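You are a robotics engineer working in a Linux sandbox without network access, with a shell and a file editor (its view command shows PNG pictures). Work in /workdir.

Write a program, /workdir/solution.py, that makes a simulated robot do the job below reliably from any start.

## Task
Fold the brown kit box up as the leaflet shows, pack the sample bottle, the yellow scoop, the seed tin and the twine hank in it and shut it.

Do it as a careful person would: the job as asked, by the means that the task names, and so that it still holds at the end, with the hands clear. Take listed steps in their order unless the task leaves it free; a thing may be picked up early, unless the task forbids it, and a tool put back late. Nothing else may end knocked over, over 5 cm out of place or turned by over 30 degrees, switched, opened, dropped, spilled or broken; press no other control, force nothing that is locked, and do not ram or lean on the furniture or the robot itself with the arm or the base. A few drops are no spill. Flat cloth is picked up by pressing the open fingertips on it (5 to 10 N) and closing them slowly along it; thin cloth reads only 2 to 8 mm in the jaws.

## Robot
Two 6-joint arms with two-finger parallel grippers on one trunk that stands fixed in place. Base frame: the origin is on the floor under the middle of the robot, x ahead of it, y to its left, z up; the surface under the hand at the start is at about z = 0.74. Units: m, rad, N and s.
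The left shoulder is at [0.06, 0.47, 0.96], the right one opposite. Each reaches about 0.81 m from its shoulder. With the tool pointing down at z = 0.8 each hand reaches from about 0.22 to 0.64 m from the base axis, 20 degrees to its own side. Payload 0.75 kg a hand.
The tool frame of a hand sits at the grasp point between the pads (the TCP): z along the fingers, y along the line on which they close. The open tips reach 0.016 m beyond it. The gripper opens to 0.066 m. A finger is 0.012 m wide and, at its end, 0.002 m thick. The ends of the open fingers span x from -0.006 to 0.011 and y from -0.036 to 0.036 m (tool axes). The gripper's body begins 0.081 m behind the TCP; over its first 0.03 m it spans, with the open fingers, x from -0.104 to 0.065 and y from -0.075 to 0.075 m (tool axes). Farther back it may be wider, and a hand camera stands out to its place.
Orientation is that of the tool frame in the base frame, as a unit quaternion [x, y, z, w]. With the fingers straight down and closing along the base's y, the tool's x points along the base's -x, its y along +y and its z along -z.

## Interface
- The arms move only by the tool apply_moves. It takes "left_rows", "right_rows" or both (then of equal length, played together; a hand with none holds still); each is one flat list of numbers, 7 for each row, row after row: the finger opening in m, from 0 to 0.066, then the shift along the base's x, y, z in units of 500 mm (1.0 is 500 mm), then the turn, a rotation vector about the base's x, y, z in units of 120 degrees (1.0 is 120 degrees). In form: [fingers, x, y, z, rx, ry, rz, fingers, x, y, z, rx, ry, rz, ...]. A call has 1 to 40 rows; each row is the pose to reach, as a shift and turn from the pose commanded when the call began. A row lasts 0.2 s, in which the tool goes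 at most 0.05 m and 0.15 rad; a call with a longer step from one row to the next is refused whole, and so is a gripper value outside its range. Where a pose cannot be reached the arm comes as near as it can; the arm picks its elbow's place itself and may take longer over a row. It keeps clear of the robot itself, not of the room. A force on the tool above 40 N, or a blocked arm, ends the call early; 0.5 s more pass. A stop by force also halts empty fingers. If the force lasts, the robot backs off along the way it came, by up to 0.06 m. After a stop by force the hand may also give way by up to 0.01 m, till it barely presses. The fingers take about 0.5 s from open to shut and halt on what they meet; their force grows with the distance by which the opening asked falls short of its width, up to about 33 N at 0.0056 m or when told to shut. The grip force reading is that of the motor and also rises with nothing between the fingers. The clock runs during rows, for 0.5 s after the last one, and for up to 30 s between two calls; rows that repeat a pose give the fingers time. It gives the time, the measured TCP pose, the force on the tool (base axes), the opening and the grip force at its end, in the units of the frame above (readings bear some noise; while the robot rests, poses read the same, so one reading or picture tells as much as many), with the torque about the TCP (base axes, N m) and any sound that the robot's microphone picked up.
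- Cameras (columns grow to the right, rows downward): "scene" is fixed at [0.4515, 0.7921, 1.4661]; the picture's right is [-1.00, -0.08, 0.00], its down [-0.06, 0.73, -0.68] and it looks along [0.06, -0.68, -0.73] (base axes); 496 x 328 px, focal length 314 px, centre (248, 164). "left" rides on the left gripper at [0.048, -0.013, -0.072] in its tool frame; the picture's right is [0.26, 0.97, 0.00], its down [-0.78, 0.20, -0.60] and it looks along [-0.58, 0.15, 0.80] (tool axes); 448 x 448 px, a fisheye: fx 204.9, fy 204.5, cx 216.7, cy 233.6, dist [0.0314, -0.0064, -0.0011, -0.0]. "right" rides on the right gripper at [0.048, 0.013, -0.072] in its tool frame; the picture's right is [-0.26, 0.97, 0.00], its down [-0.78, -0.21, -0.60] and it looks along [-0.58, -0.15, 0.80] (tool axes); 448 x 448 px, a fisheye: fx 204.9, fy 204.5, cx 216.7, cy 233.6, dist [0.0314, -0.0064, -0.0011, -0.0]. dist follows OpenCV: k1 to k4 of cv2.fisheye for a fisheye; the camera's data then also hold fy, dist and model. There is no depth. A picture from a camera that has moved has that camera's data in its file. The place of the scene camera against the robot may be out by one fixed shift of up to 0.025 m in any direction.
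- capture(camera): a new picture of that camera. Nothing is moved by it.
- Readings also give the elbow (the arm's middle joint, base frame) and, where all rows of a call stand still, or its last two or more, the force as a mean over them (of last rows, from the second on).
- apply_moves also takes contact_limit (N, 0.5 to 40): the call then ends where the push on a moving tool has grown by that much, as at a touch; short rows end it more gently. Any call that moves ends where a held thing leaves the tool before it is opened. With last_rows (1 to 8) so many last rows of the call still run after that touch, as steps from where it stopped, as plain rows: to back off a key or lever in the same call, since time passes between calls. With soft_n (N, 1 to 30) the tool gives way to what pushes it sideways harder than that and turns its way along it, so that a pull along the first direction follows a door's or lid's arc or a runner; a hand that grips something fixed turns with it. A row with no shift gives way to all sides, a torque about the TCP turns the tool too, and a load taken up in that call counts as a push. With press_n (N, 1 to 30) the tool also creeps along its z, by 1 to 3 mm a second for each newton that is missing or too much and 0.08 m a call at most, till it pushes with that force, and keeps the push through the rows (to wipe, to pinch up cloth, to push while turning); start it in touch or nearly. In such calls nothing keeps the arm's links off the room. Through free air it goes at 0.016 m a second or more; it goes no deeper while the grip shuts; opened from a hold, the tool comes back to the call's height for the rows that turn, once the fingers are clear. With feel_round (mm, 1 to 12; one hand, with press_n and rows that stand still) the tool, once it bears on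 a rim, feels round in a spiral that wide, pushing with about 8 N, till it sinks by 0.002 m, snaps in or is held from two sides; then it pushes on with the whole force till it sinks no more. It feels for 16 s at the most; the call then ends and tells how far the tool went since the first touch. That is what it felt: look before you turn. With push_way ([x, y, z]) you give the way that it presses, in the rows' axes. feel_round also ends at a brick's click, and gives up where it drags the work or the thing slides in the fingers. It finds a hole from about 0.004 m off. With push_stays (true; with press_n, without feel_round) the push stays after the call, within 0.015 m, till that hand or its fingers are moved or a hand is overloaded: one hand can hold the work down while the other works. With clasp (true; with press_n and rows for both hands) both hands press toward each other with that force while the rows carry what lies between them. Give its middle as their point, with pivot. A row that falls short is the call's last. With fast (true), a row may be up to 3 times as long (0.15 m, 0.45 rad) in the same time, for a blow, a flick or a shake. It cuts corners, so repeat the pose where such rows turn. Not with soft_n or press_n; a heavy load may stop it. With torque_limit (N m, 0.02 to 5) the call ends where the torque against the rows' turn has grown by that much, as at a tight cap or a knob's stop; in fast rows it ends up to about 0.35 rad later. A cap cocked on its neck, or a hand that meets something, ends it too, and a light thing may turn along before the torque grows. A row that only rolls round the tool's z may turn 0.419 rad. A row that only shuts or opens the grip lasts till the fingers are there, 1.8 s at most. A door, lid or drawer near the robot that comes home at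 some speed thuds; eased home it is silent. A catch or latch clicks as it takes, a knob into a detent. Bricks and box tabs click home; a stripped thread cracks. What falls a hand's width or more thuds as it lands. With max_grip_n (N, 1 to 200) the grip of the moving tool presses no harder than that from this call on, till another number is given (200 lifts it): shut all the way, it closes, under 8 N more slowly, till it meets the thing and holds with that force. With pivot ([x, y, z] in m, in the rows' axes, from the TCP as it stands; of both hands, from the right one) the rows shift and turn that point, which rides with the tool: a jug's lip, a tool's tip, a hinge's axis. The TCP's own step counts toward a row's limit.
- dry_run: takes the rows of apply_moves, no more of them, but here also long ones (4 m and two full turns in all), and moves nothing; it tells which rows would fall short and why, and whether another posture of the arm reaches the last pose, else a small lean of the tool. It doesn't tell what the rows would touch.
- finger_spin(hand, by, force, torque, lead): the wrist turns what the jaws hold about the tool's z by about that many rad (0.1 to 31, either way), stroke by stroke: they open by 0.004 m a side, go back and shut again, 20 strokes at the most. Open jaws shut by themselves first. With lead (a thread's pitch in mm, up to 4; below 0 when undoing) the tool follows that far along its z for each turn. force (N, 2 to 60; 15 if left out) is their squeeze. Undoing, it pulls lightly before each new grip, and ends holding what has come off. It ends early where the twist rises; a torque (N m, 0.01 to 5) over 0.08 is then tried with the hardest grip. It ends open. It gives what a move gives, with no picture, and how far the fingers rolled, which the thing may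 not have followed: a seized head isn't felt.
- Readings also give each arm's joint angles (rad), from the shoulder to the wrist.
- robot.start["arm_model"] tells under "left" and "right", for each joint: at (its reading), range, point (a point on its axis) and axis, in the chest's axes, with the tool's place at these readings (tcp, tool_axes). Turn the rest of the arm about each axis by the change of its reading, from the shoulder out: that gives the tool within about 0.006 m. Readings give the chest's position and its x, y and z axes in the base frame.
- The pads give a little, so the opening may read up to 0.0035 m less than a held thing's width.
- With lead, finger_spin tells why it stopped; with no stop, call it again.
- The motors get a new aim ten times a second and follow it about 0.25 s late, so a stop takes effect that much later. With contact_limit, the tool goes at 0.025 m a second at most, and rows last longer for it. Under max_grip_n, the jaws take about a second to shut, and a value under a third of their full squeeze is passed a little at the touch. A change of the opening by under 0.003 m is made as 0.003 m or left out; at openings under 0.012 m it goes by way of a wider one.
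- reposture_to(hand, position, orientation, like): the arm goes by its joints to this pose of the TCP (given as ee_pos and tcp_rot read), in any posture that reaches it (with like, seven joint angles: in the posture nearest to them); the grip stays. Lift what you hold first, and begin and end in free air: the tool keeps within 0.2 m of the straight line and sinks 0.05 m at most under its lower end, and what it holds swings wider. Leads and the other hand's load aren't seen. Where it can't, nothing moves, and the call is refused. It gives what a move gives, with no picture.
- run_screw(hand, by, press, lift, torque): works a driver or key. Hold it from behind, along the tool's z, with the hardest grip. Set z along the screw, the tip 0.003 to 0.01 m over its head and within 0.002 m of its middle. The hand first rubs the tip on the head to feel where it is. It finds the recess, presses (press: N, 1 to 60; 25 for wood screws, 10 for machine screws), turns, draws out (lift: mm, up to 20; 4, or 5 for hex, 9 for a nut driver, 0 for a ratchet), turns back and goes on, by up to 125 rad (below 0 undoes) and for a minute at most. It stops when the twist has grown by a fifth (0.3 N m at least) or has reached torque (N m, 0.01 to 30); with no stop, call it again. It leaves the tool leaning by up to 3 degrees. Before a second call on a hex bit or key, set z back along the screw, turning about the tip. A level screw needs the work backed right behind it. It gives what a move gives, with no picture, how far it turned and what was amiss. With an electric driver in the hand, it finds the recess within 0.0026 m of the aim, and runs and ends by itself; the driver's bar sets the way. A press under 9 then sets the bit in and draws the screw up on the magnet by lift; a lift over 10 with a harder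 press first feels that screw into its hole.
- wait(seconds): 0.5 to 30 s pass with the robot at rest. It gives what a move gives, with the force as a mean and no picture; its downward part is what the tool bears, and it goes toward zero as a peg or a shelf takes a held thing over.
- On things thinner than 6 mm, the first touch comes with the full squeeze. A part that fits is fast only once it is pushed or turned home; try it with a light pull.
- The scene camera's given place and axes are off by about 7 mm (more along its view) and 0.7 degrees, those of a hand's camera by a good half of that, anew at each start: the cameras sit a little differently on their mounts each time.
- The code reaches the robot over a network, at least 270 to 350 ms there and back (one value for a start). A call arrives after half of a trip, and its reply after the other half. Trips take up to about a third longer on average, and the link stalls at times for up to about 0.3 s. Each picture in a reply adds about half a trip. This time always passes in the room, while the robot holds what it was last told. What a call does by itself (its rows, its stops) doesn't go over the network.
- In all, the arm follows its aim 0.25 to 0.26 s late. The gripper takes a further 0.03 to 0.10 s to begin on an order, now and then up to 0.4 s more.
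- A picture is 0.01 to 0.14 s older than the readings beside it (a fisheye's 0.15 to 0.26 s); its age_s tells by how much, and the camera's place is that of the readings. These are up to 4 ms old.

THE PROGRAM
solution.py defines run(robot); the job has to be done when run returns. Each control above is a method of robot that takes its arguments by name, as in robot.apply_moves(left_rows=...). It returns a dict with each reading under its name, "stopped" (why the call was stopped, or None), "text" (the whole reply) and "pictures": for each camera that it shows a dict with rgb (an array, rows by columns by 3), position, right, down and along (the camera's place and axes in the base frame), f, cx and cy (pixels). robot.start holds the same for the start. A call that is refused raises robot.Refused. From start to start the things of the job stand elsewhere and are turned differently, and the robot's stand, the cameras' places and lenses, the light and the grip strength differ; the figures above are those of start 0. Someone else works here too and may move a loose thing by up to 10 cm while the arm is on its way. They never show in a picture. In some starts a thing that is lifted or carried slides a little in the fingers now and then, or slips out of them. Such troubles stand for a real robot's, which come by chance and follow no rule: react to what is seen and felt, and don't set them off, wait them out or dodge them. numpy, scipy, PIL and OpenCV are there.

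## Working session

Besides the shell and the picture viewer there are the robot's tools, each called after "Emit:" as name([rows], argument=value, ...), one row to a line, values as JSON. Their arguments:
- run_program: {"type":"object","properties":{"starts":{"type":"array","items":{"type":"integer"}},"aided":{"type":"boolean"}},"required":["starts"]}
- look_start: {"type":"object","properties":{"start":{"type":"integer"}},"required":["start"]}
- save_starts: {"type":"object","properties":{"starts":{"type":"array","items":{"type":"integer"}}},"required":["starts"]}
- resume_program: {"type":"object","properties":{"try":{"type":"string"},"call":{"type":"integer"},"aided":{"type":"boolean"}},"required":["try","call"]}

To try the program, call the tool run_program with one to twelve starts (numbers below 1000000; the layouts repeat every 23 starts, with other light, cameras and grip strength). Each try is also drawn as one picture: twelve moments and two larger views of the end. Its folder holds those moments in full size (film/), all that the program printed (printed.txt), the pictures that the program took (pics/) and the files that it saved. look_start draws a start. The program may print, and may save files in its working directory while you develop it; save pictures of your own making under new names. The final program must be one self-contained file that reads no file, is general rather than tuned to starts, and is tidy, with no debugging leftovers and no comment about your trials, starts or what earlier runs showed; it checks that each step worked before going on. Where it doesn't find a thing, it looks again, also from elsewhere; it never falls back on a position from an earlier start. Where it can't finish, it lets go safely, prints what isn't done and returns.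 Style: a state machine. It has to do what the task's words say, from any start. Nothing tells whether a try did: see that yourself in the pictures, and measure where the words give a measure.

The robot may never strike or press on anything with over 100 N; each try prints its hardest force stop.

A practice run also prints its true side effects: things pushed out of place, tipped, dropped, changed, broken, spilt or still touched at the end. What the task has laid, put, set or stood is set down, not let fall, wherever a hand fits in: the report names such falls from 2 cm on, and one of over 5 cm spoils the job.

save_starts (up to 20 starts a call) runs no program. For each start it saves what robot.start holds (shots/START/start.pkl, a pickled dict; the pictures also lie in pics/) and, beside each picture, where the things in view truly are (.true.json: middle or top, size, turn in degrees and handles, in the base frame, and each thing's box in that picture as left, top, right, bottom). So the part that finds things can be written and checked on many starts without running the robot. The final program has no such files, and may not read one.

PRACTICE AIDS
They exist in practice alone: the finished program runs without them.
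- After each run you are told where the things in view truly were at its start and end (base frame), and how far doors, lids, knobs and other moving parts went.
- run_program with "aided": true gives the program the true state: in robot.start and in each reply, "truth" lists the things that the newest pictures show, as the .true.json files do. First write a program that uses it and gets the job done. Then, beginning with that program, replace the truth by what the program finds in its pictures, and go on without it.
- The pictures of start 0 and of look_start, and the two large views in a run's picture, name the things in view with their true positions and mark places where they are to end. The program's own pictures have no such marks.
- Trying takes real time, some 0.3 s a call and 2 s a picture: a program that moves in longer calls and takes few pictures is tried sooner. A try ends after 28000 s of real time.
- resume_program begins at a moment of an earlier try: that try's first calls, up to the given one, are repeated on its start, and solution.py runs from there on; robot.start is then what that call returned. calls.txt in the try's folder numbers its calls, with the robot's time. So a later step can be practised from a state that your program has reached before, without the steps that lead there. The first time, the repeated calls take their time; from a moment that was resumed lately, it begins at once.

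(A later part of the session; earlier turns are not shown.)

```bash
cd /workdir && ls src dev fk && wc -l src/* && cat src/a_core.py
```

```text
dev:
e1.py
e2.py
e3.py
e4.py
e5.py
e6.py
e7.py
e8.py
e9.py
exp.py
f1.py
f2.py
f3.py
f4.py
f5.py
fake.py
fing.py
fit1.py
fit2.py
fit3.py
fit4.py
g1.py
g2.py
g3.py
g4.py
g5.py
g6.py
g7.py
g8.py
g9.py
gd0.py
gd1.py
gd2.py
gd3.py
gd4.py
gd5.py
glance.txt
h1.py
h2.py
h3.py
h4.py
h5.py
he.py
he2.py
id1.py
lib0.py
lib1.py
lib2.py
lib3.py
lib4.py
par.sh
pc.py
replay.py
replay_old.py
resid.py
rp.py
s_goods.py
show.py
smoke.py
t1.py
trk.py
vis0.py
x1.py
x2.py

fk:
a.txt
b.txt
base.py
det.txt
det0.8.txt
det1.0.txt
det1.2.txt
det1.35.txt
f.sh
g.sh
n1.py
n2.py
n3.py
n4.py
new.py
out.txt
ro.py
ro2.py
t1.py
t10.py
t11.py
t12.py
t13.py
t14.py
t15.py
t2.py
t3.py
t4.py
t5.py
t6.py
t7.py
t8.py
t9.py
w0
w1
w2
w6
w7
wp14054
wp14055
wp14150
wp14151
wp14183
wp14184
wp14235
wp14236
wp14258
wp14259
wp14472
wp14473
wp14504
wp14505
wp14683
wp14684
wp14715
wp14716
wp14747
wp14748
wp14783
wp14784
wp14812
wp14813
wx

src:
a_core.py
b_model.py
c_cell.py
d_fold.py
f_goods.py
g_job.py
z_dev.py
   386 src/a_core.py
   427 src/b_model.py
   252 src/c_cell.py
   479 src/d_fold.py
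   295 src/f_goods.py
   125 src/g_job.py
    92 src/z_dev.py
  2056 total
"""Folds the kit box as its leaflet shows, packs the four goods in it and shuts the lid.

The left hand folds while the right one holds the card down. Both hand cameras follow a jointed model of the box, and
every state of the job looks at its result before it hands over to the next.
Lengths are in mm and forces in N; creases, tilts and yaws are in degrees, joints in rad.
"""
import math
import re
from collections import Counter, namedtuple
from functools import cached_property
from itertools import product

import cv2
import numpy as np
from scipy.ndimage import gaussian_filter, map_coordinates
from scipy.optimize import least_squares
from scipy.spatial.transform import Rotation

TABLE = 740.0
UP = np.array([0.0, 0.0, 1.0])
DOWNWARD = np.diag([-1.0, 1.0, -1.0])
TIPS = np.array([4.7, 0.0, 16.0])  # midway between the fingertips, in the tool's axes
OPEN = 66.0
FULL_GRIP = 200


class Trouble(Exception):
    """A step could not be carried through: the hands are freed, and it is taken up again."""


class Stopped(Trouble):
    """The robot ended a move early."""


class Lost(Trouble):
    """The picture does not agree with the model of the box."""


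# ------------------------------------------------------------------------------------------------ geometry
def sin(degrees):
    return math.sin(math.radians(degrees))


def cos(degrees):
    return math.cos(math.radians(degrees))


def heading(degrees):
    return np.array([cos(degrees), sin(degrees)])


def bearing(v):
    return math.degrees(math.atan2(v[1], v[0]))


def wrap(degrees):
    return (degrees + 180) % 360 - 180


def spin(degrees):
    return np.exp(1j * np.radians(degrees))


def unit(v):
    return v / np.maximum(np.linalg.norm(v, axis=-1, keepdims=True), 1e-12)


def cross(a, b):
    return np.array([a[1] * b[2] - a[2] * b[1], a[2] * b[0] - a[0] * b[2], a[0] * b[1] - a[1] * b[0]])


def about_y(a):
    c, s = math.cos(a), math.sin(a)
    return np.array([[c, 0, s], [0, 1, 0], [-s, 0, c]])


def about_z(a):
    c, s = math.cos(a), math.sin(a)
    return np.array([[c, -s, 0], [s, c, 0], [0, 0, 1]])


def turned(vector):
    return cv2.Rodrigues(np.asarray(vector, float))[0]


def turn_between(R0, R1):
    return Rotation.from_matrix(R1 @ R0.T).as_rotvec()


def tool_axes(x, z):
    return np.array([x, cross(z, x), z]).T


# ------------------------------------------------------------------------------------------------ the arms
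Aim = namedtuple('Aim', 'p R grip rows load', defaults=(None, None, None, 1, None))
Aim.__doc__ = """A pose of the TCP to reach in at least so many rows, with the opening and the wrench to exert there."""
HOLD = Aim(rows=2)


def aim_at(point, R, on=TIPS, grip=None, rows=1, push=(0, 0, 0), through=None):
    """Brings the tool's point `on` to `point`; the push acts through that point, or through another of the tool."""
    lever = R @ (on if through is None else through)
    return Aim(point - R @ on, R, grip, rows, np.r_[push, cross(lever, push)])


class Arm:
    """Kinematics of one arm, and a model of its soft, sticking joints by which commands are corrected."""
    LOW = np.array([-3.054, -1.815, 0.035, -3.054, -1.832, -3.054])
    HIGH = np.array([3.054, 1.2217, 3.106, 3.054, 2.199, 3.054])
    STIFFNESS = np.array([105, 127, 225, 45, 88, 10]) * 1e3
    FRICTION = np.array([0.25, 2.32, 1.6, 0.09, 0.32, 0.03]) * 1e3
    PLAY = np.array([2.8, 18.6, 7, 2.7, 3.7, 3]) / 1e3
    ELBOW, FOREARM, HAND = np.array([59.6, 0, 300]), 300, 199.7

    def __init__(self, rig, name):
        self.rig, self.name = rig, name
        self.side = 1 if name == 'right' else -1
        self.shoulder = np.array([60, -470.0 * self.side, 960])
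        self.error = np.zeros(6)  # what the joints truly stand at, beyond their readings
        self.shift, self.twist = np.zeros(3), np.eye(3)  # and where the hand then still lies off
        self.offset = np.zeros(6)  # what the joints miss their aim by
        self.still = np.zeros(6)
        self.resync(self.gap)

    def forward(self, q):
        upper = about_z(self.side * q[0]) @ about_y(q[1])
        fore = upper @ about_y(q[2])
        R = fore @ about_z(self.side * q[3]) @ about_y(q[4]) @ about_z(self.side * q[5])
        return self.shoulder + upper @ self.ELBOW + fore[:, 2] * self.FOREARM + R[:, 2] * self.HAND, R

    def inverse(self, p, R, near=None):
        wrist = p - self.HAND * R[:, 2] - self.shoulder
        pan, r = math.atan2(wrist[1], wrist[0]), math.hypot(wrist[0], wrist[1])
        span, upper = math.hypot(r, wrist[2]), math.hypot(*self.ELBOW)
        c = (upper ** 2 + span ** 2 - self.FOREARM ** 2) / (2 * upper * span)
        if abs(c) > 1:
            return None
        lift = math.atan2(r, wrist[2]) - math.acos(c)
        pitch = math.atan2(r - upper * math.sin(lift), wrist[2] - upper * math.cos(lift))
        lift -= math.atan2(self.ELBOW[0], self.ELBOW[2])
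        M = (about_z(pan) @ about_y(pitch)).T @ R
        q = np.array([self.side * pan, lift, pitch - lift, self.side * math.atan2(M[1, 2], M[0, 2]),
                      math.acos(min(1, max(-1, M[2, 2]))), self.side * math.atan2(M[2, 1], -M[2, 0])])
        if near is None:
            return q
        flipped = q * [1, 1, 1, 1, -1, 1] + [0, 0, 0, math.pi, 0, math.pi]
        return min((near + (c - near + math.pi) % math.tau - math.pi for c in (q, flipped)),
                   key=lambda c: abs(c - near).sum())

    def jacobian(self, q):
        upper = about_z(self.side * q[0]) @ about_y(q[1])
        fore = upper @ about_y(q[2])
        wrist = fore @ about_z(self.side * q[3])
        z = (wrist @ about_y(q[4]))[:, 2]
        hand = z * self.HAND
        from_elbow = hand + fore[:, 2] * self.FOREARM
        whole = from_elbow + upper @ self.ELBOW
        axes = np.array([UP * self.side, upper[:, 1], upper[:, 1], self.side * fore[:, 2], wrist[:, 1], self.side * z])
        return np.r_[np.cross(axes, [whole, whole, from_elbow, hand, hand, hand]).T, axes.T]

    def sag(self, q):
        upper, fore = math.sin(q[1]), math.sin(q[1] + q[2])
        return -1.4 * self.jacobian(q)[2] / self.STIFFNESS + [0, 0.017 * upper + 0.0133 * fore, 0.004 * fore, 0, 0, 0]

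    @staticmethod
    def torque_bias(q):
        upper, fore = math.sin(q[1]), math.sin(q[1] + q[2])
        return np.array([0, -660 * upper - 550 * fore, -290 * fore, 0, 0, 0])

    def joints_for(self, aim, near=None):
        return self.inverse(aim.p - self.shift, self.twist.T @ aim.R, near)

    def margin(self, aims):
        """How far, in rad, the arm keeps from its limits and from a straight wrist or elbow along these aims."""
        q, least = None, 9
        for aim in aims:
            q = self.joints_for(aim, q)
            if q is None:
                return -9
            least = min(least, (self.HIGH - q).min(), (q - self.LOW).min(), q[4] - 0.22, q[2] - 0.45)
        return least

    def easiest(self, choices, path):
        """The choice whose path the arm can follow with the least turning."""
        def effort(choice):
            q = self.joints_for(path(choice)[0])
            return abs(q - self.q).max() + 0.7 * abs(q[5])
        choices = [choice for choice in choices if self.margin(path(choice)) > 0.05]
        if not choices:
            raise Trouble(f'out of the {self.name} hand\'s reach')
        return min(choices, key=effort)

    def reading(self, name):
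        return np.array(self.rig.reply[f'{self.name}_{name}'], float)

    @property
    def gap(self):
        return float(self.reading('gripper_width')) * 1000

    @property
    def squeeze(self):
        return float(self.reading('grasp_force'))

    def read_joints(self):
        q = self.reading('joint angles')[[0, 1, 3, 4, 5, 6]]
        return self.inverse(self.reading('ee_pos') * 1000, self.forward(q)[1], q)

    def placed(self, q):
        p, R = self.forward(q)
        return p + self.shift, self.twist @ R

    def pose(self):
        return self.placed(self.read_joints() + self.error)

    def fingertips(self):
        p, R = self.pose()
        return [p + R @ (TIPS + [0, sign * self.gap / 2, 0]) for sign in (-1, 1)]

    @property
    def force(self):
        return self.reading('contact_force')

    def correct(self, error, shift, twist):
        """Takes a new estimate of the readings' errors; the hand stays where it is."""
        self.q = self.q + error - self.error
        self.error, self.shift, self.twist = error, shift, twist
        self.aim = Aim(*self.placed(self.q), *self.aim[2:])

    def resync(self, grip):
        """Works out the standing command from the readings, as is needed after a stop."""
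        q, force = self.read_joints(), self.force
        moment = self.reading('moment') * 1000 - cross(self.HAND * self.forward(q)[1][:, 2], force)
        torque = self.jacobian(q).T @ np.r_[force, moment] + self.torque_bias(q)
        self.command = self.forward(q - self.sag(q) - torque / self.STIFFNESS)
        self.q, self.aim = q + self.error, Aim(*self.pose(), grip, 1, np.zeros(6))
        self.sliding, self.unsure = np.zeros(6), True

    def steps(self, aims, speed, turn):
        """Cuts a path into one aim for each row."""
        last, rows = self.aim, []
        for aim in aims:
            p, R = last.p if aim.p is None else aim.p, last.R if aim.R is None else aim.R
            grip = last.grip if aim.grip is None else min(max(aim.grip, 0), OPEN)
            load = aim.load if aim.load is not None else last.load * (aim.p is None)
            swing = turn_between(last.R, R)
            count = math.ceil(max(np.linalg.norm(p - last.p) / speed, np.linalg.norm(swing) / turn, aim.rows) - 1e-6)
            for f in np.arange(1, count + 1) / count:
                rows.append(Aim(last.p + (p - last.p) * f, turned(swing * f) @ last.R,
                                last.grip + (grip - last.grip) * f, 1, last.load + (load - last.load) * f))
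            last = rows[-1]
        return rows

    def solve(self, steps):
        q, path = self.q, []
        for step in steps:
            q = self.joints_for(step, q)
            if q is None or (q > self.HIGH).any() or (q < self.LOW).any() or abs(q[4]) < 0.18:
                raise Trouble(f'out of the {self.name} hand\'s reach')
            path.append(q)
        return path

    def commands(self, steps, path):
        """The poses to command so that the joints, with their sag, friction and load, come to rest on the path."""
        out = []
        for step, q in zip(steps, path):
            self.still = np.where(abs(q - self.q) < 0.0005, self.still + 1, 0)
            self.sliding = np.clip(self.sliding + (q - self.q) / 0.002, -1, 1)
            if np.linalg.norm(step.load[:3]) > 1:
                self.sliding = np.where(self.still > 1, self.sliding * 0.3, self.sliding)
            self.q, self.aim = q, step
            lead = self.PLAY * self.sliding + self.jacobian(q).T @ step.load / self.STIFFNESS
            out.append((*self.forward(q - self.error - self.offset - self.sag(q) + lead), step.grip))
        return out

    def go(self, *aims, **options):
        self.rig.move({self: aims}, **options)

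    def reposture(self, aim):
        """Goes to a pose by the joints, after which the standing command is known exactly."""
        q = self.joints_for(aim)
        if q is None:
            raise Trouble(f'out of the {self.name} hand\'s reach')
        p, R = self.forward(q - self.error - self.sag(q))
        self.rig.call('reposture_to', hand=self.name, position=(p / 1000).tolist(),
                      orientation=Rotation.from_matrix(R).as_quat().tolist(), like=np.insert(q, 2, 0).tolist())
        self.command, self.q, self.aim = (p, R), q, Aim(aim.p, aim.R, self.aim.grip, 1, np.zeros(6))
        self.sliding, self.offset, self.unsure = np.zeros(6), np.zeros(6), False

    def travel(self, aim, height):
        """Rises to the height at least, swings over by the joints and comes down on the aim."""
        start, end = (Aim(np.r_[a.p[:2], max(height, a.p[2])], a.R, grip) for a, grip in ((self.aim, None), (aim, aim.grip)))
        q0, q1 = self.joints_for(start, self.q), self.joints_for(end)
        if q0 is None or q1 is None:
            raise Trouble(f'out of the {self.name} hand\'s reach')
        way = [start]
        if self.unsure:
            self.go(start, speed=45)
            self.reposture(end)
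            way, start, q0 = [], end, q1
        for f in np.linspace(0, 1, int(abs(q1 - q0).max() / 0.3) + 2)[1:]:
            p, R = self.placed(q0 + (q1 - q0) * f)
            way.append(Aim(np.r_[p[:2], start.p[2] + (end.p[2] - start.p[2]) * f], R, aim.grip))
        self.go(*way, Aim(aim.p, aim.R, aim.grip), HOLD, speed=45, turn=0.14)
        self.offset += 0.35 * (self.read_joints() + self.error - self.q) - 0.15 * self.offset


class Rig:
    """The robot: plays paths on one arm or both, and keeps the last reply."""

    def __init__(self, robot):
        self.robot, self.reply = robot, robot.start
        self.left, self.right = Arm(self, 'left'), Arm(self, 'right')
        self.pin = None  # the aim with which the right hand holds the card down
        self.clicks = 0

    def call(self, tool, **arguments):
        try:
            self.reply = getattr(self.robot, tool)(**arguments)
        except self.robot.Refused as refusal:
            for arm in (self.left, self.right):
                arm.resync(arm.aim.grip)
            raise Trouble(f'refused: {refusal}') from None
        self.clicks += sum(line.count('click') for line in self.reply['text'].splitlines() if 'heard' in line)

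    @staticmethod
    def within_limits(starts, commands):
        """Adds rows wherever one of the arms would have to take too long a step."""
        rows = {arm: [] for arm in commands}
        for ends in zip(*commands.values()):
            moves = [(a[0], a[1], b[0] - a[0], turn_between(a[1], b[1]), b[2]) for a, b in zip(starts, ends)]
            count = math.ceil(max(max(np.linalg.norm(m[2]) / 48, np.linalg.norm(m[3]) / 0.145, 1) for m in moves))
            for arm, (p, R, shift, swing, grip) in zip(rows, moves):
                rows[arm] += [(p + shift * f, turned(swing * f) @ R, grip) for f in np.arange(1, count + 1) / count]
            starts = ends
        return rows

    def send(self, rows, options):
        """Plays as many of the rows as one call takes, and tells how many those were."""
        count = min(40, len(next(iter(rows.values()))))
        flat = {}
        for arm, own in rows.items():
            p0, R0 = arm.command
            flat[arm] = np.array([np.r_[grip / 1000, (p - p0) / 500, turn_between(R0, R) / math.radians(120)]
                                  for p, R, grip in own[:count]])
            count = min([count, *np.flatnonzero(np.linalg.norm(flat[arm][:, 4:], axis=1) > 1.24)])
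            flat[arm][:, 0] = flat[arm][:, 0].clip(0, OPEN / 1000)
        self.call('apply_moves', **{f'{arm.name}_rows': flat[arm][:count].ravel().tolist() for arm in rows}, **options)
        for arm, own in rows.items():
            arm.command = own[count - 1][:2]
        return count

    def move(self, paths, speed=24, turn=0.11, grip_n=None):
        """Plays a path of aims on each arm given; speed and turn are the most for one row."""
        steps = {arm: arm.steps(aims, speed, turn) for arm, aims in paths.items()}
        longest = max(map(len, steps.values()))
        steps = {arm: own + own[-1:] * (longest - len(own)) for arm, own in steps.items()}
        joints = {arm: arm.solve(own) for arm, own in steps.items()}
        rows = {arm: arm.commands(own, joints[arm]) for arm, own in steps.items()}
        options = {} if grip_n is None else {'max_grip_n': float(grip_n)}
        while len(next(iter(rows.values()))):
            rows = self.within_limits([arm.command for arm in rows], rows)
            done = self.send(rows, options)
            if self.reply['stopped']:
                row = re.search(r'stopped in row (\d+)', self.reply['text'])
                slipped = row and 'held thing' in self.reply['text']
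                for arm, own in rows.items():
                    planned = arm.q, arm.aim
                    arm.resync(arm.gap)
                    if slipped:
                        arm.q, arm.aim = planned
                if not slipped:
                    why = str(self.reply['stopped'])
                    self.press_again(paths)
                    raise Stopped(why)
                done = max(1, min(int(row.group(1)), len(own) - 1))
            rows = {arm: own[done:] for arm, own in rows.items()}

    def press_again(self, moved):
        """A stop also takes the push off the hand that stood still."""
        pin, self.pin = self.pin, None
        for arm in (self.left, self.right):
            if arm not in moved:
                arm.resync(arm.aim.grip)
        if pin and self.right not in moved:
            self.right.go(pin._replace(rows=3), HOLD)
            self.pin = pin
```

```bash
cd /workdir && cat src/b_model.py
```

```text
# ------------------------------------------------------------------------------------------------ pictures
BLANK = (195, 175, 140)  # a colour between the table's and the board's, for what a picture does not show


def sample(image, pixels, order=1, outside=0):
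    return map_coordinates(image, [pixels[..., 1], pixels[..., 0]], order=order, cval=outside)


class View:
    """A picture of a hand's fisheye camera, with the joints that its arm read and its place on the tool."""

    def __init__(self, arm, picture):
        self.arm, self.lens, self.rgb = arm, picture, picture['rgb']
        self.q = arm.read_joints()
        p, R = arm.forward(self.q)
        self.lever = R.T @ (np.array(picture['position']) * 1000 - p)
        self.axes = R.T @ np.array([picture['right'], picture['down'], picture['along']]).T
        smooth = cv2.GaussianBlur(self.rgb.astype(np.float32), (0, 0), 0.7)
        self.warm = np.log((smooth[..., 0] + 25) / (smooth[..., 2] + 25))
        self.light = np.log(smooth.sum(2) + 60)
        total = self.rgb.sum(2)
        dark = (total < np.clip(0.45 * np.percentile(total, 75), 130, 230)) & (self.warm < 0.42)
        self.hidden = cv2.dilate(cv2.morphologyEx(np.uint8(dark), cv2.MORPH_OPEN, np.ones((8, 8))), np.ones((6, 6)))

    @cached_property
    def without_fingers(self):
        parts = cv2.connectedComponents(self.hidden)[1]
        fingers = np.isin(parts, np.r_[parts[-1], parts[:, 0], parts[:, -1]]) & (parts > 0)
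        return np.where(fingers[..., None], np.uint8(BLANK), self.rgb)

    def project(self, points, camera):
        local = (points - camera[0]) @ camera[1]
        off = np.hypot(local[..., 0], local[..., 1])
        angle, k, lens = np.arctan2(off, local[..., 2]), self.lens['dist'], self.lens
        scale = angle * np.polyval([*k[::-1], 1], angle * angle) / np.maximum(off, 1e-9)
        return local[..., :2] * scale[..., None] * [lens['f'], lens['fy']] + [lens['cx'], lens['cy']]

    def normals(self, points, along, outward, camera):
        """Where points of edges show, and the edges' outward normals in the picture."""
        pixels = self.project(points, camera)
        normals = unit(self.project(points + along * 0.5, camera) - pixels)[:, ::-1] * [1, -1]
        facing = (normals * (self.project(points + outward * 0.5, camera) - pixels)).sum(1)
        return pixels, normals * np.sign(facing)[:, None]

    def mount_error(self):
        """How far the camera sits off its given place, in the tool's axes, from where the open fingertips show."""
        fingers = np.array([[[1.4, -59.8, 16], [9.8, -33, 16], [-0.4, -33, 16], [-36.4, -46.1, 16]],
                            [[1.7, 68.9, 16], [9.8, 33, 16], [-0.4, 33, 16], [-32.1, 53.8, 16]]])
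        edges = []
        for c in fingers * [1, -self.arm.side, 1]:
            c[:, 1] -= np.sign(c[1, 1]) * (OPEN - self.arm.gap) / 2
            for a, b, places in ((c[1], c[0], np.arange(1.5, 12)), (c[1], c[2], np.arange(2, 8.5, 0.6)),
                                 (c[2], c[3], np.arange(2, 14, 1.2))):
                along = unit(b - a)
                out = cross(along, UP) * np.sign(cross(along, UP) @ (a - c.mean(0)))
                edges += [(a + along * t, along, out) for t in places]
        points, along, out = np.array(edges).transpose(1, 0, 2)
        camera = self.lever, self.axes
        normals = self.normals(points, along, out, camera)[1]
        total = self.rgb.astype(float).sum(2)
        light, total = gaussian_filter(np.log(total + 30), 0.6), gaussian_filter(total, 0.5)
        grid = np.arange(-9, 9.1)
        errors = np.stack(np.meshgrid(grid, grid, grid * 1.6), -1).reshape(-1, 3) @ camera[1].T
        pixels = self.project(points - errors[:, None], camera)
        contrast = sum((sample(light, pixels + d * normals) - sample(light, pixels - d * normals)).clip(-0.5, 0.7)
                       for d in (1, 2.5))
        error, across = errors[contrast.mean(1).argmax()], np.arange(-3, 3.01, 0.25)
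        for _ in range(3):
            pixels = self.project(points - error, camera)
            profile = sample(total, pixels[:, None] + normals[:, None] * across[:, None])
            rise = np.gradient(profile, axis=1).clip(0) ** 2 + 1e-9
            seen = pixels + normals * (rise @ across / rise.sum(1))[:, None]
            error = least_squares(lambda e: ((self.project(points - e, camera) - seen) * normals).sum(1), error,
                                  loss='cauchy', f_scale=0.5).x
        return error


# ------------------------------------------------------------------------------------------------ the box
# Drawn flat about the middle of its base: x toward its right side, y toward the lid.
Panel = namedtuple('Panel', 'parent hinge out corners')
THICK = 3.0
AGAINST_TABLE, AGAINST_CARD, SLOT, FLUTES = range(4)  # the kinds of edge that show in a picture


def blank_panels():
    def even(half):
        return half + [(-x, y) for x, y in half[::-1]]

    panels = {
        'base': Panel(None, (0, 0), (1, 0), even([(101.5, -66.5), (101.5, 66.5)])),
        'front': Panel('base', (0, -66.5), (0, -1), even([(102.8, -109.5), (102.8, -66.5)])),
        'top': Panel('front', (0, -109.5), (0, -1), even([(98.6, -116.5), (99, -109.5)])),
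        'inner': Panel('top', (0, -116.5), (0, -1), even([(96.5, -156), (98.6, -116.5)])),
        'back': Panel('base', (0, 66.5), (0, 1), even([(102.5, 66.5), (102.5, 109.7)])),
        'lid': Panel('back', (0, 109.7), (0, 1), even([(96.6, 109.7), (96.6, 232.5)])),
        'flap': Panel('lid', (0, 232.5), (0, 1), even([(90, 232.5), (79.5, 267.5)]))}
    for sign, hand in ((1, 'right'), (-1, 'left')):
        for name, parent, hinge, out, corners in (
                ('side', 'base', (101.5, 0), (1, 0), [(101.5, -63.3), (145, -63.3), (145, 63.3), (101.5, 63.3)]),
                ('front ear', f'{hand} side', (123, -63.3), (0, -1),
                 [(104.5, -117), (133, -117), (143, -98), (143, -63.3), (104.5, -63.3)]),
                ('back ear', f'{hand} side', (123, 63.3), (0, 1),
                 [(104.5, 63.3), (143, 63.3), (143, 95), (133, 112), (104.5, 112)]),
                ('wing', 'lid', (96.6, 185), (1, 0),
                 [(96.6, 113), (103, 116), (115, 128), (130.8, 155), (130.8, 214), (96.6, 226.5)])):
            panels[f'{hand} {name}'] = Panel(parent, (sign * hinge[0], hinge[1]), (sign * out[0], out[1]),
                                             [(sign * x, y) for x, y in corners][::sign])
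    return panels


PANELS = blank_panels()
NUMBER = {name: k for k, name in enumerate(PANELS)}


def carried_by(name):
    """The numbers of a panel and of all that hang on it."""
    return [NUMBER[name]] + [k for child, panel in PANELS.items() if panel.parent == name for k in carried_by(child)]


def blank_outline():
    """Each panel's bounding planes, points along its edges, and points on its face; a point is a row of panel
    number, place, direction of the edge and kind."""
    planes, edges, faces = [], [], []
    for k, (name, panel) in enumerate(PANELS.items()):
        corners, bounds = np.array(panel.corners, float), [(0, 0, 1, THICK), (0, 0, -1, 0)]
        for a, b in zip(corners, np.roll(corners, -1, 0)):
            length, d = np.linalg.norm(b - a), unit(b - a)
            bounds.append((d[1], -d[0], 0, d[1] * a[0] - d[0] * a[1]))
            fluted = abs(d[1]) > 0.85 and abs(a[0]) > (110 if ' ' in name else 102)
            for t in np.linspace(0, length, max(2, round(length / 4.5)) * 2 + 1)[1::2]:
                x, y = a + d * t
                on_tab = name == 'inner' and y < -155.9 and 36 < abs(x) < 76
                if 1.5 < t < length - 1.5 and (not on_tab or 42 < abs(x) < 70):
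                    edges += [(k, x, y - 2.5 * on_tab, z, *d, 0, AGAINST_TABLE) for z in (0, THICK)]
                    edges += [(k, x, y, THICK / 2, *d, 0, FLUTES)] * int(fluted)
            for t in np.arange(9, length, 18):
                faces.append((k, *(a + d * t + np.array([-d[1], d[0]]) * (3 if name == 'top' else 7)), THICK))
        planes.append(np.array(bounds, float))
    edges += [(0, sign * x, -59.35, THICK / 2, 1, 0, 0, SLOT) for sign in (1, -1) for x in np.arange(40, 72, 3.5)]
    return planes, np.array(edges), np.array(faces)


PLANES, EDGES, FACES = blank_outline()


class Shape:
    """The blank with its creases bent to given angles."""

    def __init__(self, angles):
        frames = {None: (np.eye(3), np.zeros(3))}
        for (name, panel), angle in zip(PANELS.items(), angles):
            (R, t), hinge = frames[panel.parent], np.array([*panel.hinge, THICK / 2])
            bend = turned(np.array([panel.out[1], -panel.out[0], 0]) * math.radians(angle))
            frames[name] = R @ bend, t + R @ (hinge - bend @ hinge)
        self.R, self.t = (np.array([frames[name][i] for name in PANELS]) for i in (0, 1))

    def directions(self, rows, vectors):
        return np.einsum('nij,nj->ni', self.R[rows[:, 0].astype(int)], vectors)

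    def points(self, rows):
        return self.directions(rows, rows[:, 1:4]) + self.t[rows[:, 0].astype(int)]

    def cast(self, origin, rays):
        """How far each ray goes till it meets a panel, and which panel that is."""
        reach, met = np.full(len(rays), np.inf), np.full(len(rays), -1)
        for k, planes in enumerate(PLANES):
            normals = planes[:, :3] @ self.R[k].T
            slope = normals @ rays.T
            slope[abs(slope) < 1e-9] = 1e-9
            t = (planes[:, 3] + normals @ (self.t[k] - origin))[:, None] / slope
            enter = np.where(slope < 0, t, -np.inf).max(0)
            hit = (enter < np.where(slope > 0, t, np.inf).min(0)) & (enter > 0) & (enter < reach)
            reach[hit], met[hit] = enter[hit], k
        return reach, met


class Box:
    """A Kalman filter on the edges that the hand cameras see. Its state holds the box's place, tilt and yaw, the angle
    of each crease, and for each arm the errors of its joints and a passing rest of error in the hand's place and turn."""
    CREASES = slice(6, 6 + len(PANELS))
    ARMS = {'left': np.arange(12) + CREASES.stop, 'right': np.arange(12, 24) + CREASES.stop}
    PASSING = np.array([1.7, 1.7, 1.5, 0.45, 0.45, 0.4])

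    def __init__(self):
        self.x = np.r_[440, 260, TABLE, np.zeros(27 + len(PANELS))]
        self.P = np.diag(np.r_[15, 15, 0.2, 0.1, 0.1, 5, np.zeros(len(PANELS)),
                               [1.1, 0.6, 0.8, 2.5, 1.8, 1.8, *self.PASSING] * 2] ** 2)
        self.doubts = {}  # creases that have been worked since the last look, with the angles they may now have
        self.seen_from = {}

    def __getitem__(self, name):
        return self.x[6 + NUMBER[name]]

    @property
    def centre(self):
        return complex(*self.x[:2])

    @property
    def yaw(self):
        return self.x[5]

    def direction(self, v):
        return about_z(math.radians(self.yaw)) @ np.r_[v, 0][:3]

    def world(self, point):
        return np.r_[self.x[:2], TABLE] + self.direction(point)

    def local(self, point):
        return about_z(-math.radians(self.yaw)) @ (point - np.r_[self.x[:2], TABLE])

    def rim(self):
        """Points all round the panels, in the box's own axes."""
        return Shape(self.x[self.CREASES]).points(EDGES[::10])

    def assume(self, index, value, spread):
        self.x[index], self.P[index, :], self.P[:, index] = value, 0, 0
        self.P[index, index] = np.square(spread)

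    def loosen(self, index, spread):
        index = np.arange(len(self.x))[index]
        self.P[index, index] += np.square(spread)

    def doubt(self, name, low, high):
        """A crease may now lie anywhere in this range; for the inner wall, its own and the wall top's together."""
        angles = np.arange(low, high + 2, 3.5)
        if name != 'inner':
            self.doubts[name] = [{name: a} for a in angles]
            return
        top, inner = self['top'], self['inner']
        self.doubts[name] = [{'top': top + part * (a - top - inner), 'inner': inner + (1 - part) * (a - top - inner)}
                             for a in angles for part in (0, 1)]

    def moved(self, centre, yaw, spread):
        self.x[[0, 1, 5]] = centre.real, centre.imag, yaw
        self.loosen([0, 1, 5], [spread, spread, spread / 2])

    def errors(self, arm, x):
        own = x[self.ARMS[arm.name]]
        return np.radians(own[:6]), own[6:9], turned(np.radians(own[9:]))

    def eye(self, view, x):
        """The camera's place and axes in the base frame."""
        error, shift, twist = self.errors(view.arm, x)
        p, R = view.arm.forward(view.q + error)
        return p + shift + twist @ R @ view.lever, twist @ R @ view.axes

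    def camera(self, view, x):
        """The camera's place and axes in the box's frame."""
        R = turned(np.radians([x[3], x[4], 0])) @ about_z(math.radians(x[5]))
        place, axes = self.eye(view, x)
        return R.T @ (place - x[:3]), R.T @ axes

    def edges(self, view, x):
        """The points of the outline that should show: their rows, pixels, normals and what lies behind them."""
        shape, camera = Shape(x[self.CREASES]), self.camera(view, x)
        points = shape.points(EDGES)
        clear = sample(view.hidden, view.project(points, camera), 0, 1) == 0
        rows, points = EDGES[clear], points[clear]
        ray, along = points - camera[0], shape.directions(rows, rows[:, 4:7])
        distance, side = np.linalg.norm(ray, axis=1), unit(np.cross(ray, along))
        reach, met = (a.reshape(2, -1) for a in shape.cast(camera[0], unit(np.r_[ray - side * 0.4, ray + side * 0.4])))
        near, far, flip = reach.min(0), reach.max(0), reach[0] > reach[1]
        side[flip] *= -1
        seen = (np.where(flip, met[1], met[0]) == rows[:, 0]) & (abs(near - distance) < 3)
        beyond = shape.cast(camera[0], unit(ray + side * (1 + distance[:, None] * 0.022)))[0]
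        facing = -(shape.directions(rows, np.cross(rows[:, 4:7], UP)) * ray).sum(1) / distance
        kind = np.select([(rows[:, 7] == SLOT) & (near > distance - 5),
                          (rows[:, 7] == FLUTES) & seen & (facing > np.maximum(0.4, distance / 210)), rows[:, 7] > 0,
                          seen & np.isinf(far) & np.isinf(beyond), seen & np.isfinite(far) & (far > distance + 7)],
                         [SLOT, FLUTES, -1, AGAINST_TABLE, AGAINST_CARD], -1)
        ok = (kind >= 0) & (ray @ camera[1][:, 2] > 0.3 * distance) & (abs((ray * along).sum(1)) < 0.97 * distance)
        return rows[ok], *view.normals(points[ok], along[ok], side[ok], camera), kind[ok]

    @staticmethod
    def response(view, pixels, normals, kind, reach):
        """How much each place along the normals looks like the edge sought, from 0 to 1."""
        across = np.arange(-reach - 3, reach + 3.01, 0.5)
        line, along = pixels[:, None] + normals[:, None] * across[:, None], normals[:, None, ::-1] * [1, -1]
        warm, light = (sum(sample(image, line + along * d) for d in (-1.5, 0, 1.5)) / 3
                       for image in (view.warm, view.light))
        dark_line = np.minimum(light[:, :-12], light[:, 12:]) - light[:, 6:-6]
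        strength = np.choose(kind[:, None], [(warm[:, 4:-8] - warm[:, 8:-4]) / 0.12,
                                             abs(light[:, 4:-8] - light[:, 8:-4]) / 0.2, dark_line / 0.25, 0]).clip(0)
        cut = kind == FLUTES
        run = np.array([sample(view.light, line[cut] + along[cut] * d) for d in np.arange(-6, 6.1, 1.5)])
        ripple = abs(run[:-2] + run[2:] - 2 * run[1:-1]).mean(0)
        strength[cut] = (gaussian_filter(ripple, (0, 3))[:, 6:-6] - 0.015).clip(0) / 0.05
        return across[6:-6], np.where(sample(view.hidden, line[:, 6:-6], 0, 1) > 0, 0, strength / (1 + strength))

    def evidence(self, views, x, reach):
        """Grows with each edge that shows where this state puts it, and falls with each that does not."""
        total = 0
        for view in views:
            _, pixels, normals, kind = self.edges(view, x)
            if len(kind):
                found = self.response(view, pixels, normals, kind, reach)[1].max(1).clip(0, 0.55)
                total += (found - np.choose(kind, [0.28, 0.2, 0.2, 0.2])).sum()
        return total

    def matches(self, view, x, reach, skip):
        rows, pixels, normals, kind = self.edges(view, x)
        across, strength = self.response(view, pixels, normals, kind, reach)
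        j = (strength * (1 - 0.3 * (across / reach) ** 2))[:, 1:-1].argmax(1) + 1
        before, best, after = (strength[np.arange(len(j)), j + d] for d in (-1, 0, 1))
        fine = np.clip(0.5 * (before - after) / np.minimum(before - 2 * best + after, -1e-9), -1, 1)
        weight = np.choose(kind, [1, 0.5, 1, 0.6]) * np.minimum(1, best * 2) * (best > 0.2) * ~np.isin(rows[:, 0], skip)
        return rows, pixels + normals * (across[j] + 0.5 * fine)[:, None], normals, weight, kind

    def update(self, views, reaches, skip=(), start=None):
        """Pulls the model's edges onto the pictures'; tells how many points fit, and what share of the sure ones."""
        x, prior = (self.x if start is None else start).copy(), np.linalg.inv(self.P + 1e-6 * np.eye(len(self.x)))
        for reach in reaches:
            found = [self.matches(view, x, reach, skip) for view in views]

            def misses(state):
                shape = Shape(state[self.CREASES])
                return np.concatenate([((view.project(shape.points(rows), self.camera(view, state)) - seen)
                                        * normals).sum(1) for view, (rows, seen, normals, *_) in zip(views, found)])

            miss, step = misses(x), np.zeros(len(x))
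            J = np.zeros((len(miss), len(x)))
            for i in np.concatenate([np.arange(self.CREASES.stop)] + [self.ARMS[view.arm.name] for view in views]):
                J[:, i] = (misses(x + 0.01 * (np.arange(len(x)) == i)) - miss) / 0.01
            weight, kind = (np.concatenate([own[i] for own in found]) for i in (3, 4))
            for scale in np.repeat(np.maximum([reach / 2, reach / 4, reach / 7], [0.8, 0.6, 0.5]), 3):
                w = weight / (1 + ((miss + J @ step) / scale) ** 2) / max(scale, 1) ** 2
                information = prior + J.T @ (J * w[:, None])
                step = np.linalg.solve(information, prior @ (self.x - x) - J.T @ (w * miss))
            x += step
        self.x, self.P = x, np.linalg.inv(information)
        fits, sure = (abs(miss + J @ step) < 1.2) & (weight > 0), kind != AGAINST_CARD
        return int(fits.sum()), (fits[sure].sum() + 3) / (sure.sum() + 5)

    def places_like(self, view, reach, turn, step):
        """The few places and yaws, within reach and turn of the present one, where the box best covers card colour."""
        inside = Shape(self.x[self.CREASES]).points(FACES)
        plan = np.zeros((140, 140), np.uint8)
        for k, panel in enumerate(PANELS.values()):
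            corners = Shape(self.x[self.CREASES]).points(np.array([(k, *c, 0) for c in panel.corners]))
            cv2.fillConvexPoly(plan, np.int32(np.round(corners[:, :2] / 5 + 70)), 1)
        ring = np.argwhere(cv2.dilate(plan, np.ones((7, 7))) > cv2.dilate(plan, np.ones((3, 3))))[::7, ::-1]
        points = np.r_[inside, np.c_[(ring - 70) * 5, np.zeros(len(ring))]]
        vote = np.r_[np.ones(len(inside)), -np.ones(len(ring))]
        warm = view.warm[view.hidden == 0]
        card = np.clip((view.warm - np.clip(np.percentile(warm, 3), -0.2, 0.3) - 0.3) / 0.12, -1, 1) * (view.hidden == 0)
        grid = np.arange(-reach, reach + 1, step)
        centres, scores = (self.centre + grid + 1j * grid[:, None]).ravel(), []
        yaws = self.yaw + np.arange(-turn, turn + 0.1, step / 2.5)
        for yaw in yaws:
            flat = centres[:, None] + spin(yaw) * (points[:, 0] + 1j * points[:, 1])
            world = np.stack([flat.real, flat.imag, np.broadcast_to(points[:, 2] + TABLE, flat.shape)], -1)
            scores.append(sample(card, view.project(world, self.eye(view, self.x)), 0) @ vote)
        scores, best = np.array(scores), []
        for _ in range(3):
            i, j = np.unravel_index(scores.argmax(), scores.shape)
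            best.append((centres[j], yaws[i]))
            scores[np.ix_(abs(wrap(yaws - yaws[i])) < step * 2, abs(centres - centres[j]) < step * 4)] = -np.inf
        return best

    def likely(self, views, choices, count):
        """The states in which the best few, unlike choices for some creases are taken."""
        states = np.tile(self.x, (len(choices), 1))
        for state, choice in zip(states, choices):
            state[[6 + NUMBER[name] for name in choice]] = list(choice.values())
        scores = [self.evidence(views, state, 3) - 0.01 * abs(state - self.x).sum() for state in states]
        best = []
        for state in states[np.argsort(scores)[::-1]]:
            if all(abs(state - other).max() > 8 for other in best):
                best.append(state)
        return best[:count]

    def fit(self, views):
        """Fits the panels that were left alone, then tries the doubted creases through their ranges and fits all."""
        if not self.doubts:
            quality = self.update(views, (14, 9, 6, 4, 2.5, 2))
            return [(self.evidence(views, self.x, 1.5), *quality, self.x, self.P)]
        first, *others = self.doubts.values()
        doubted = {name: value for choices in self.doubts.values() for name, value in choices[len(choices) // 2].items()}
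        for name, value in doubted.items():
            self.assume(6 + NUMBER[name], value, 8)
        x, P, results = self.x.copy(), self.P.copy(), []
        self.update(views, (14, 8, 4), [k for name in doubted for k in carried_by(name)])
        for self.x in self.likely(views, first, 3):
            for choices in others:
                self.x = self.likely(views, choices, 1)[0]
            start, self.P = self.x, P
            self.x = np.r_[x[:6], start[self.CREASES], x[self.CREASES.stop:]]
            quality = self.update(views, (7, 5, 4, 3, 2.5, 2), start=start)
            results.append((self.evidence(views, self.x, 1.5), *quality, self.x, self.P))
        return results

    def drift(self, views, rocking):
        """What may have changed unnoticed since the last look."""
        self.loosen([0, 1, 5], [2, 2, 1])
        self.assume([2, 3, 4], [TABLE, 0, 0], [4, 3, 3] if rocking else [0.3, 0.2, 0.2])
        self.loosen(self.CREASES, np.r_[0, np.where(abs(self.x[self.CREASES][1:]) > 3, 2, 0.3)])
        for view in views:
            joints, passing = np.split(self.ARMS[view.arm.name], 2)
            stays = np.ones(len(self.x))
            stays[passing] = left = math.exp(-0.15 - 2 * abs(view.q - self.seen_from.get(view.arm, view.q)).max())
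            self.x, self.P = self.x * stays, self.P * np.outer(stays, stays)
            self.loosen(passing, self.PASSING * math.sqrt(1 - left ** 2))
            self.loosen(joints, 0.04)
            self.seen_from[view.arm] = view.q

    def observe(self, views, search, rocking=False):
        """Brings the state up to date. Where the edges don't fit, the box is looked for within the search's reach."""
        self.drift(views, rocking)
        x, P, results = self.x, self.P, []

        def attempt(place):
            self.x, self.P = x.copy(), P.copy()
            if place:
                self.moved(*place, 5)
            results.extend(self.fit(views))
            results.sort(key=lambda result: -result[0])
            self.x, self.P = x, P
            return results[0][1] >= 25 and results[0][2] > 0.7

        if not attempt(None):
            any(attempt(place) for place in self.places_like(views[0], *search))
        _, count, share, x, P = results[0]
        if count < 12 or share < 0.5:
            raise Lost('the box does not show where it should')
        self.x, self.P, self.doubts = x, P, {}
```

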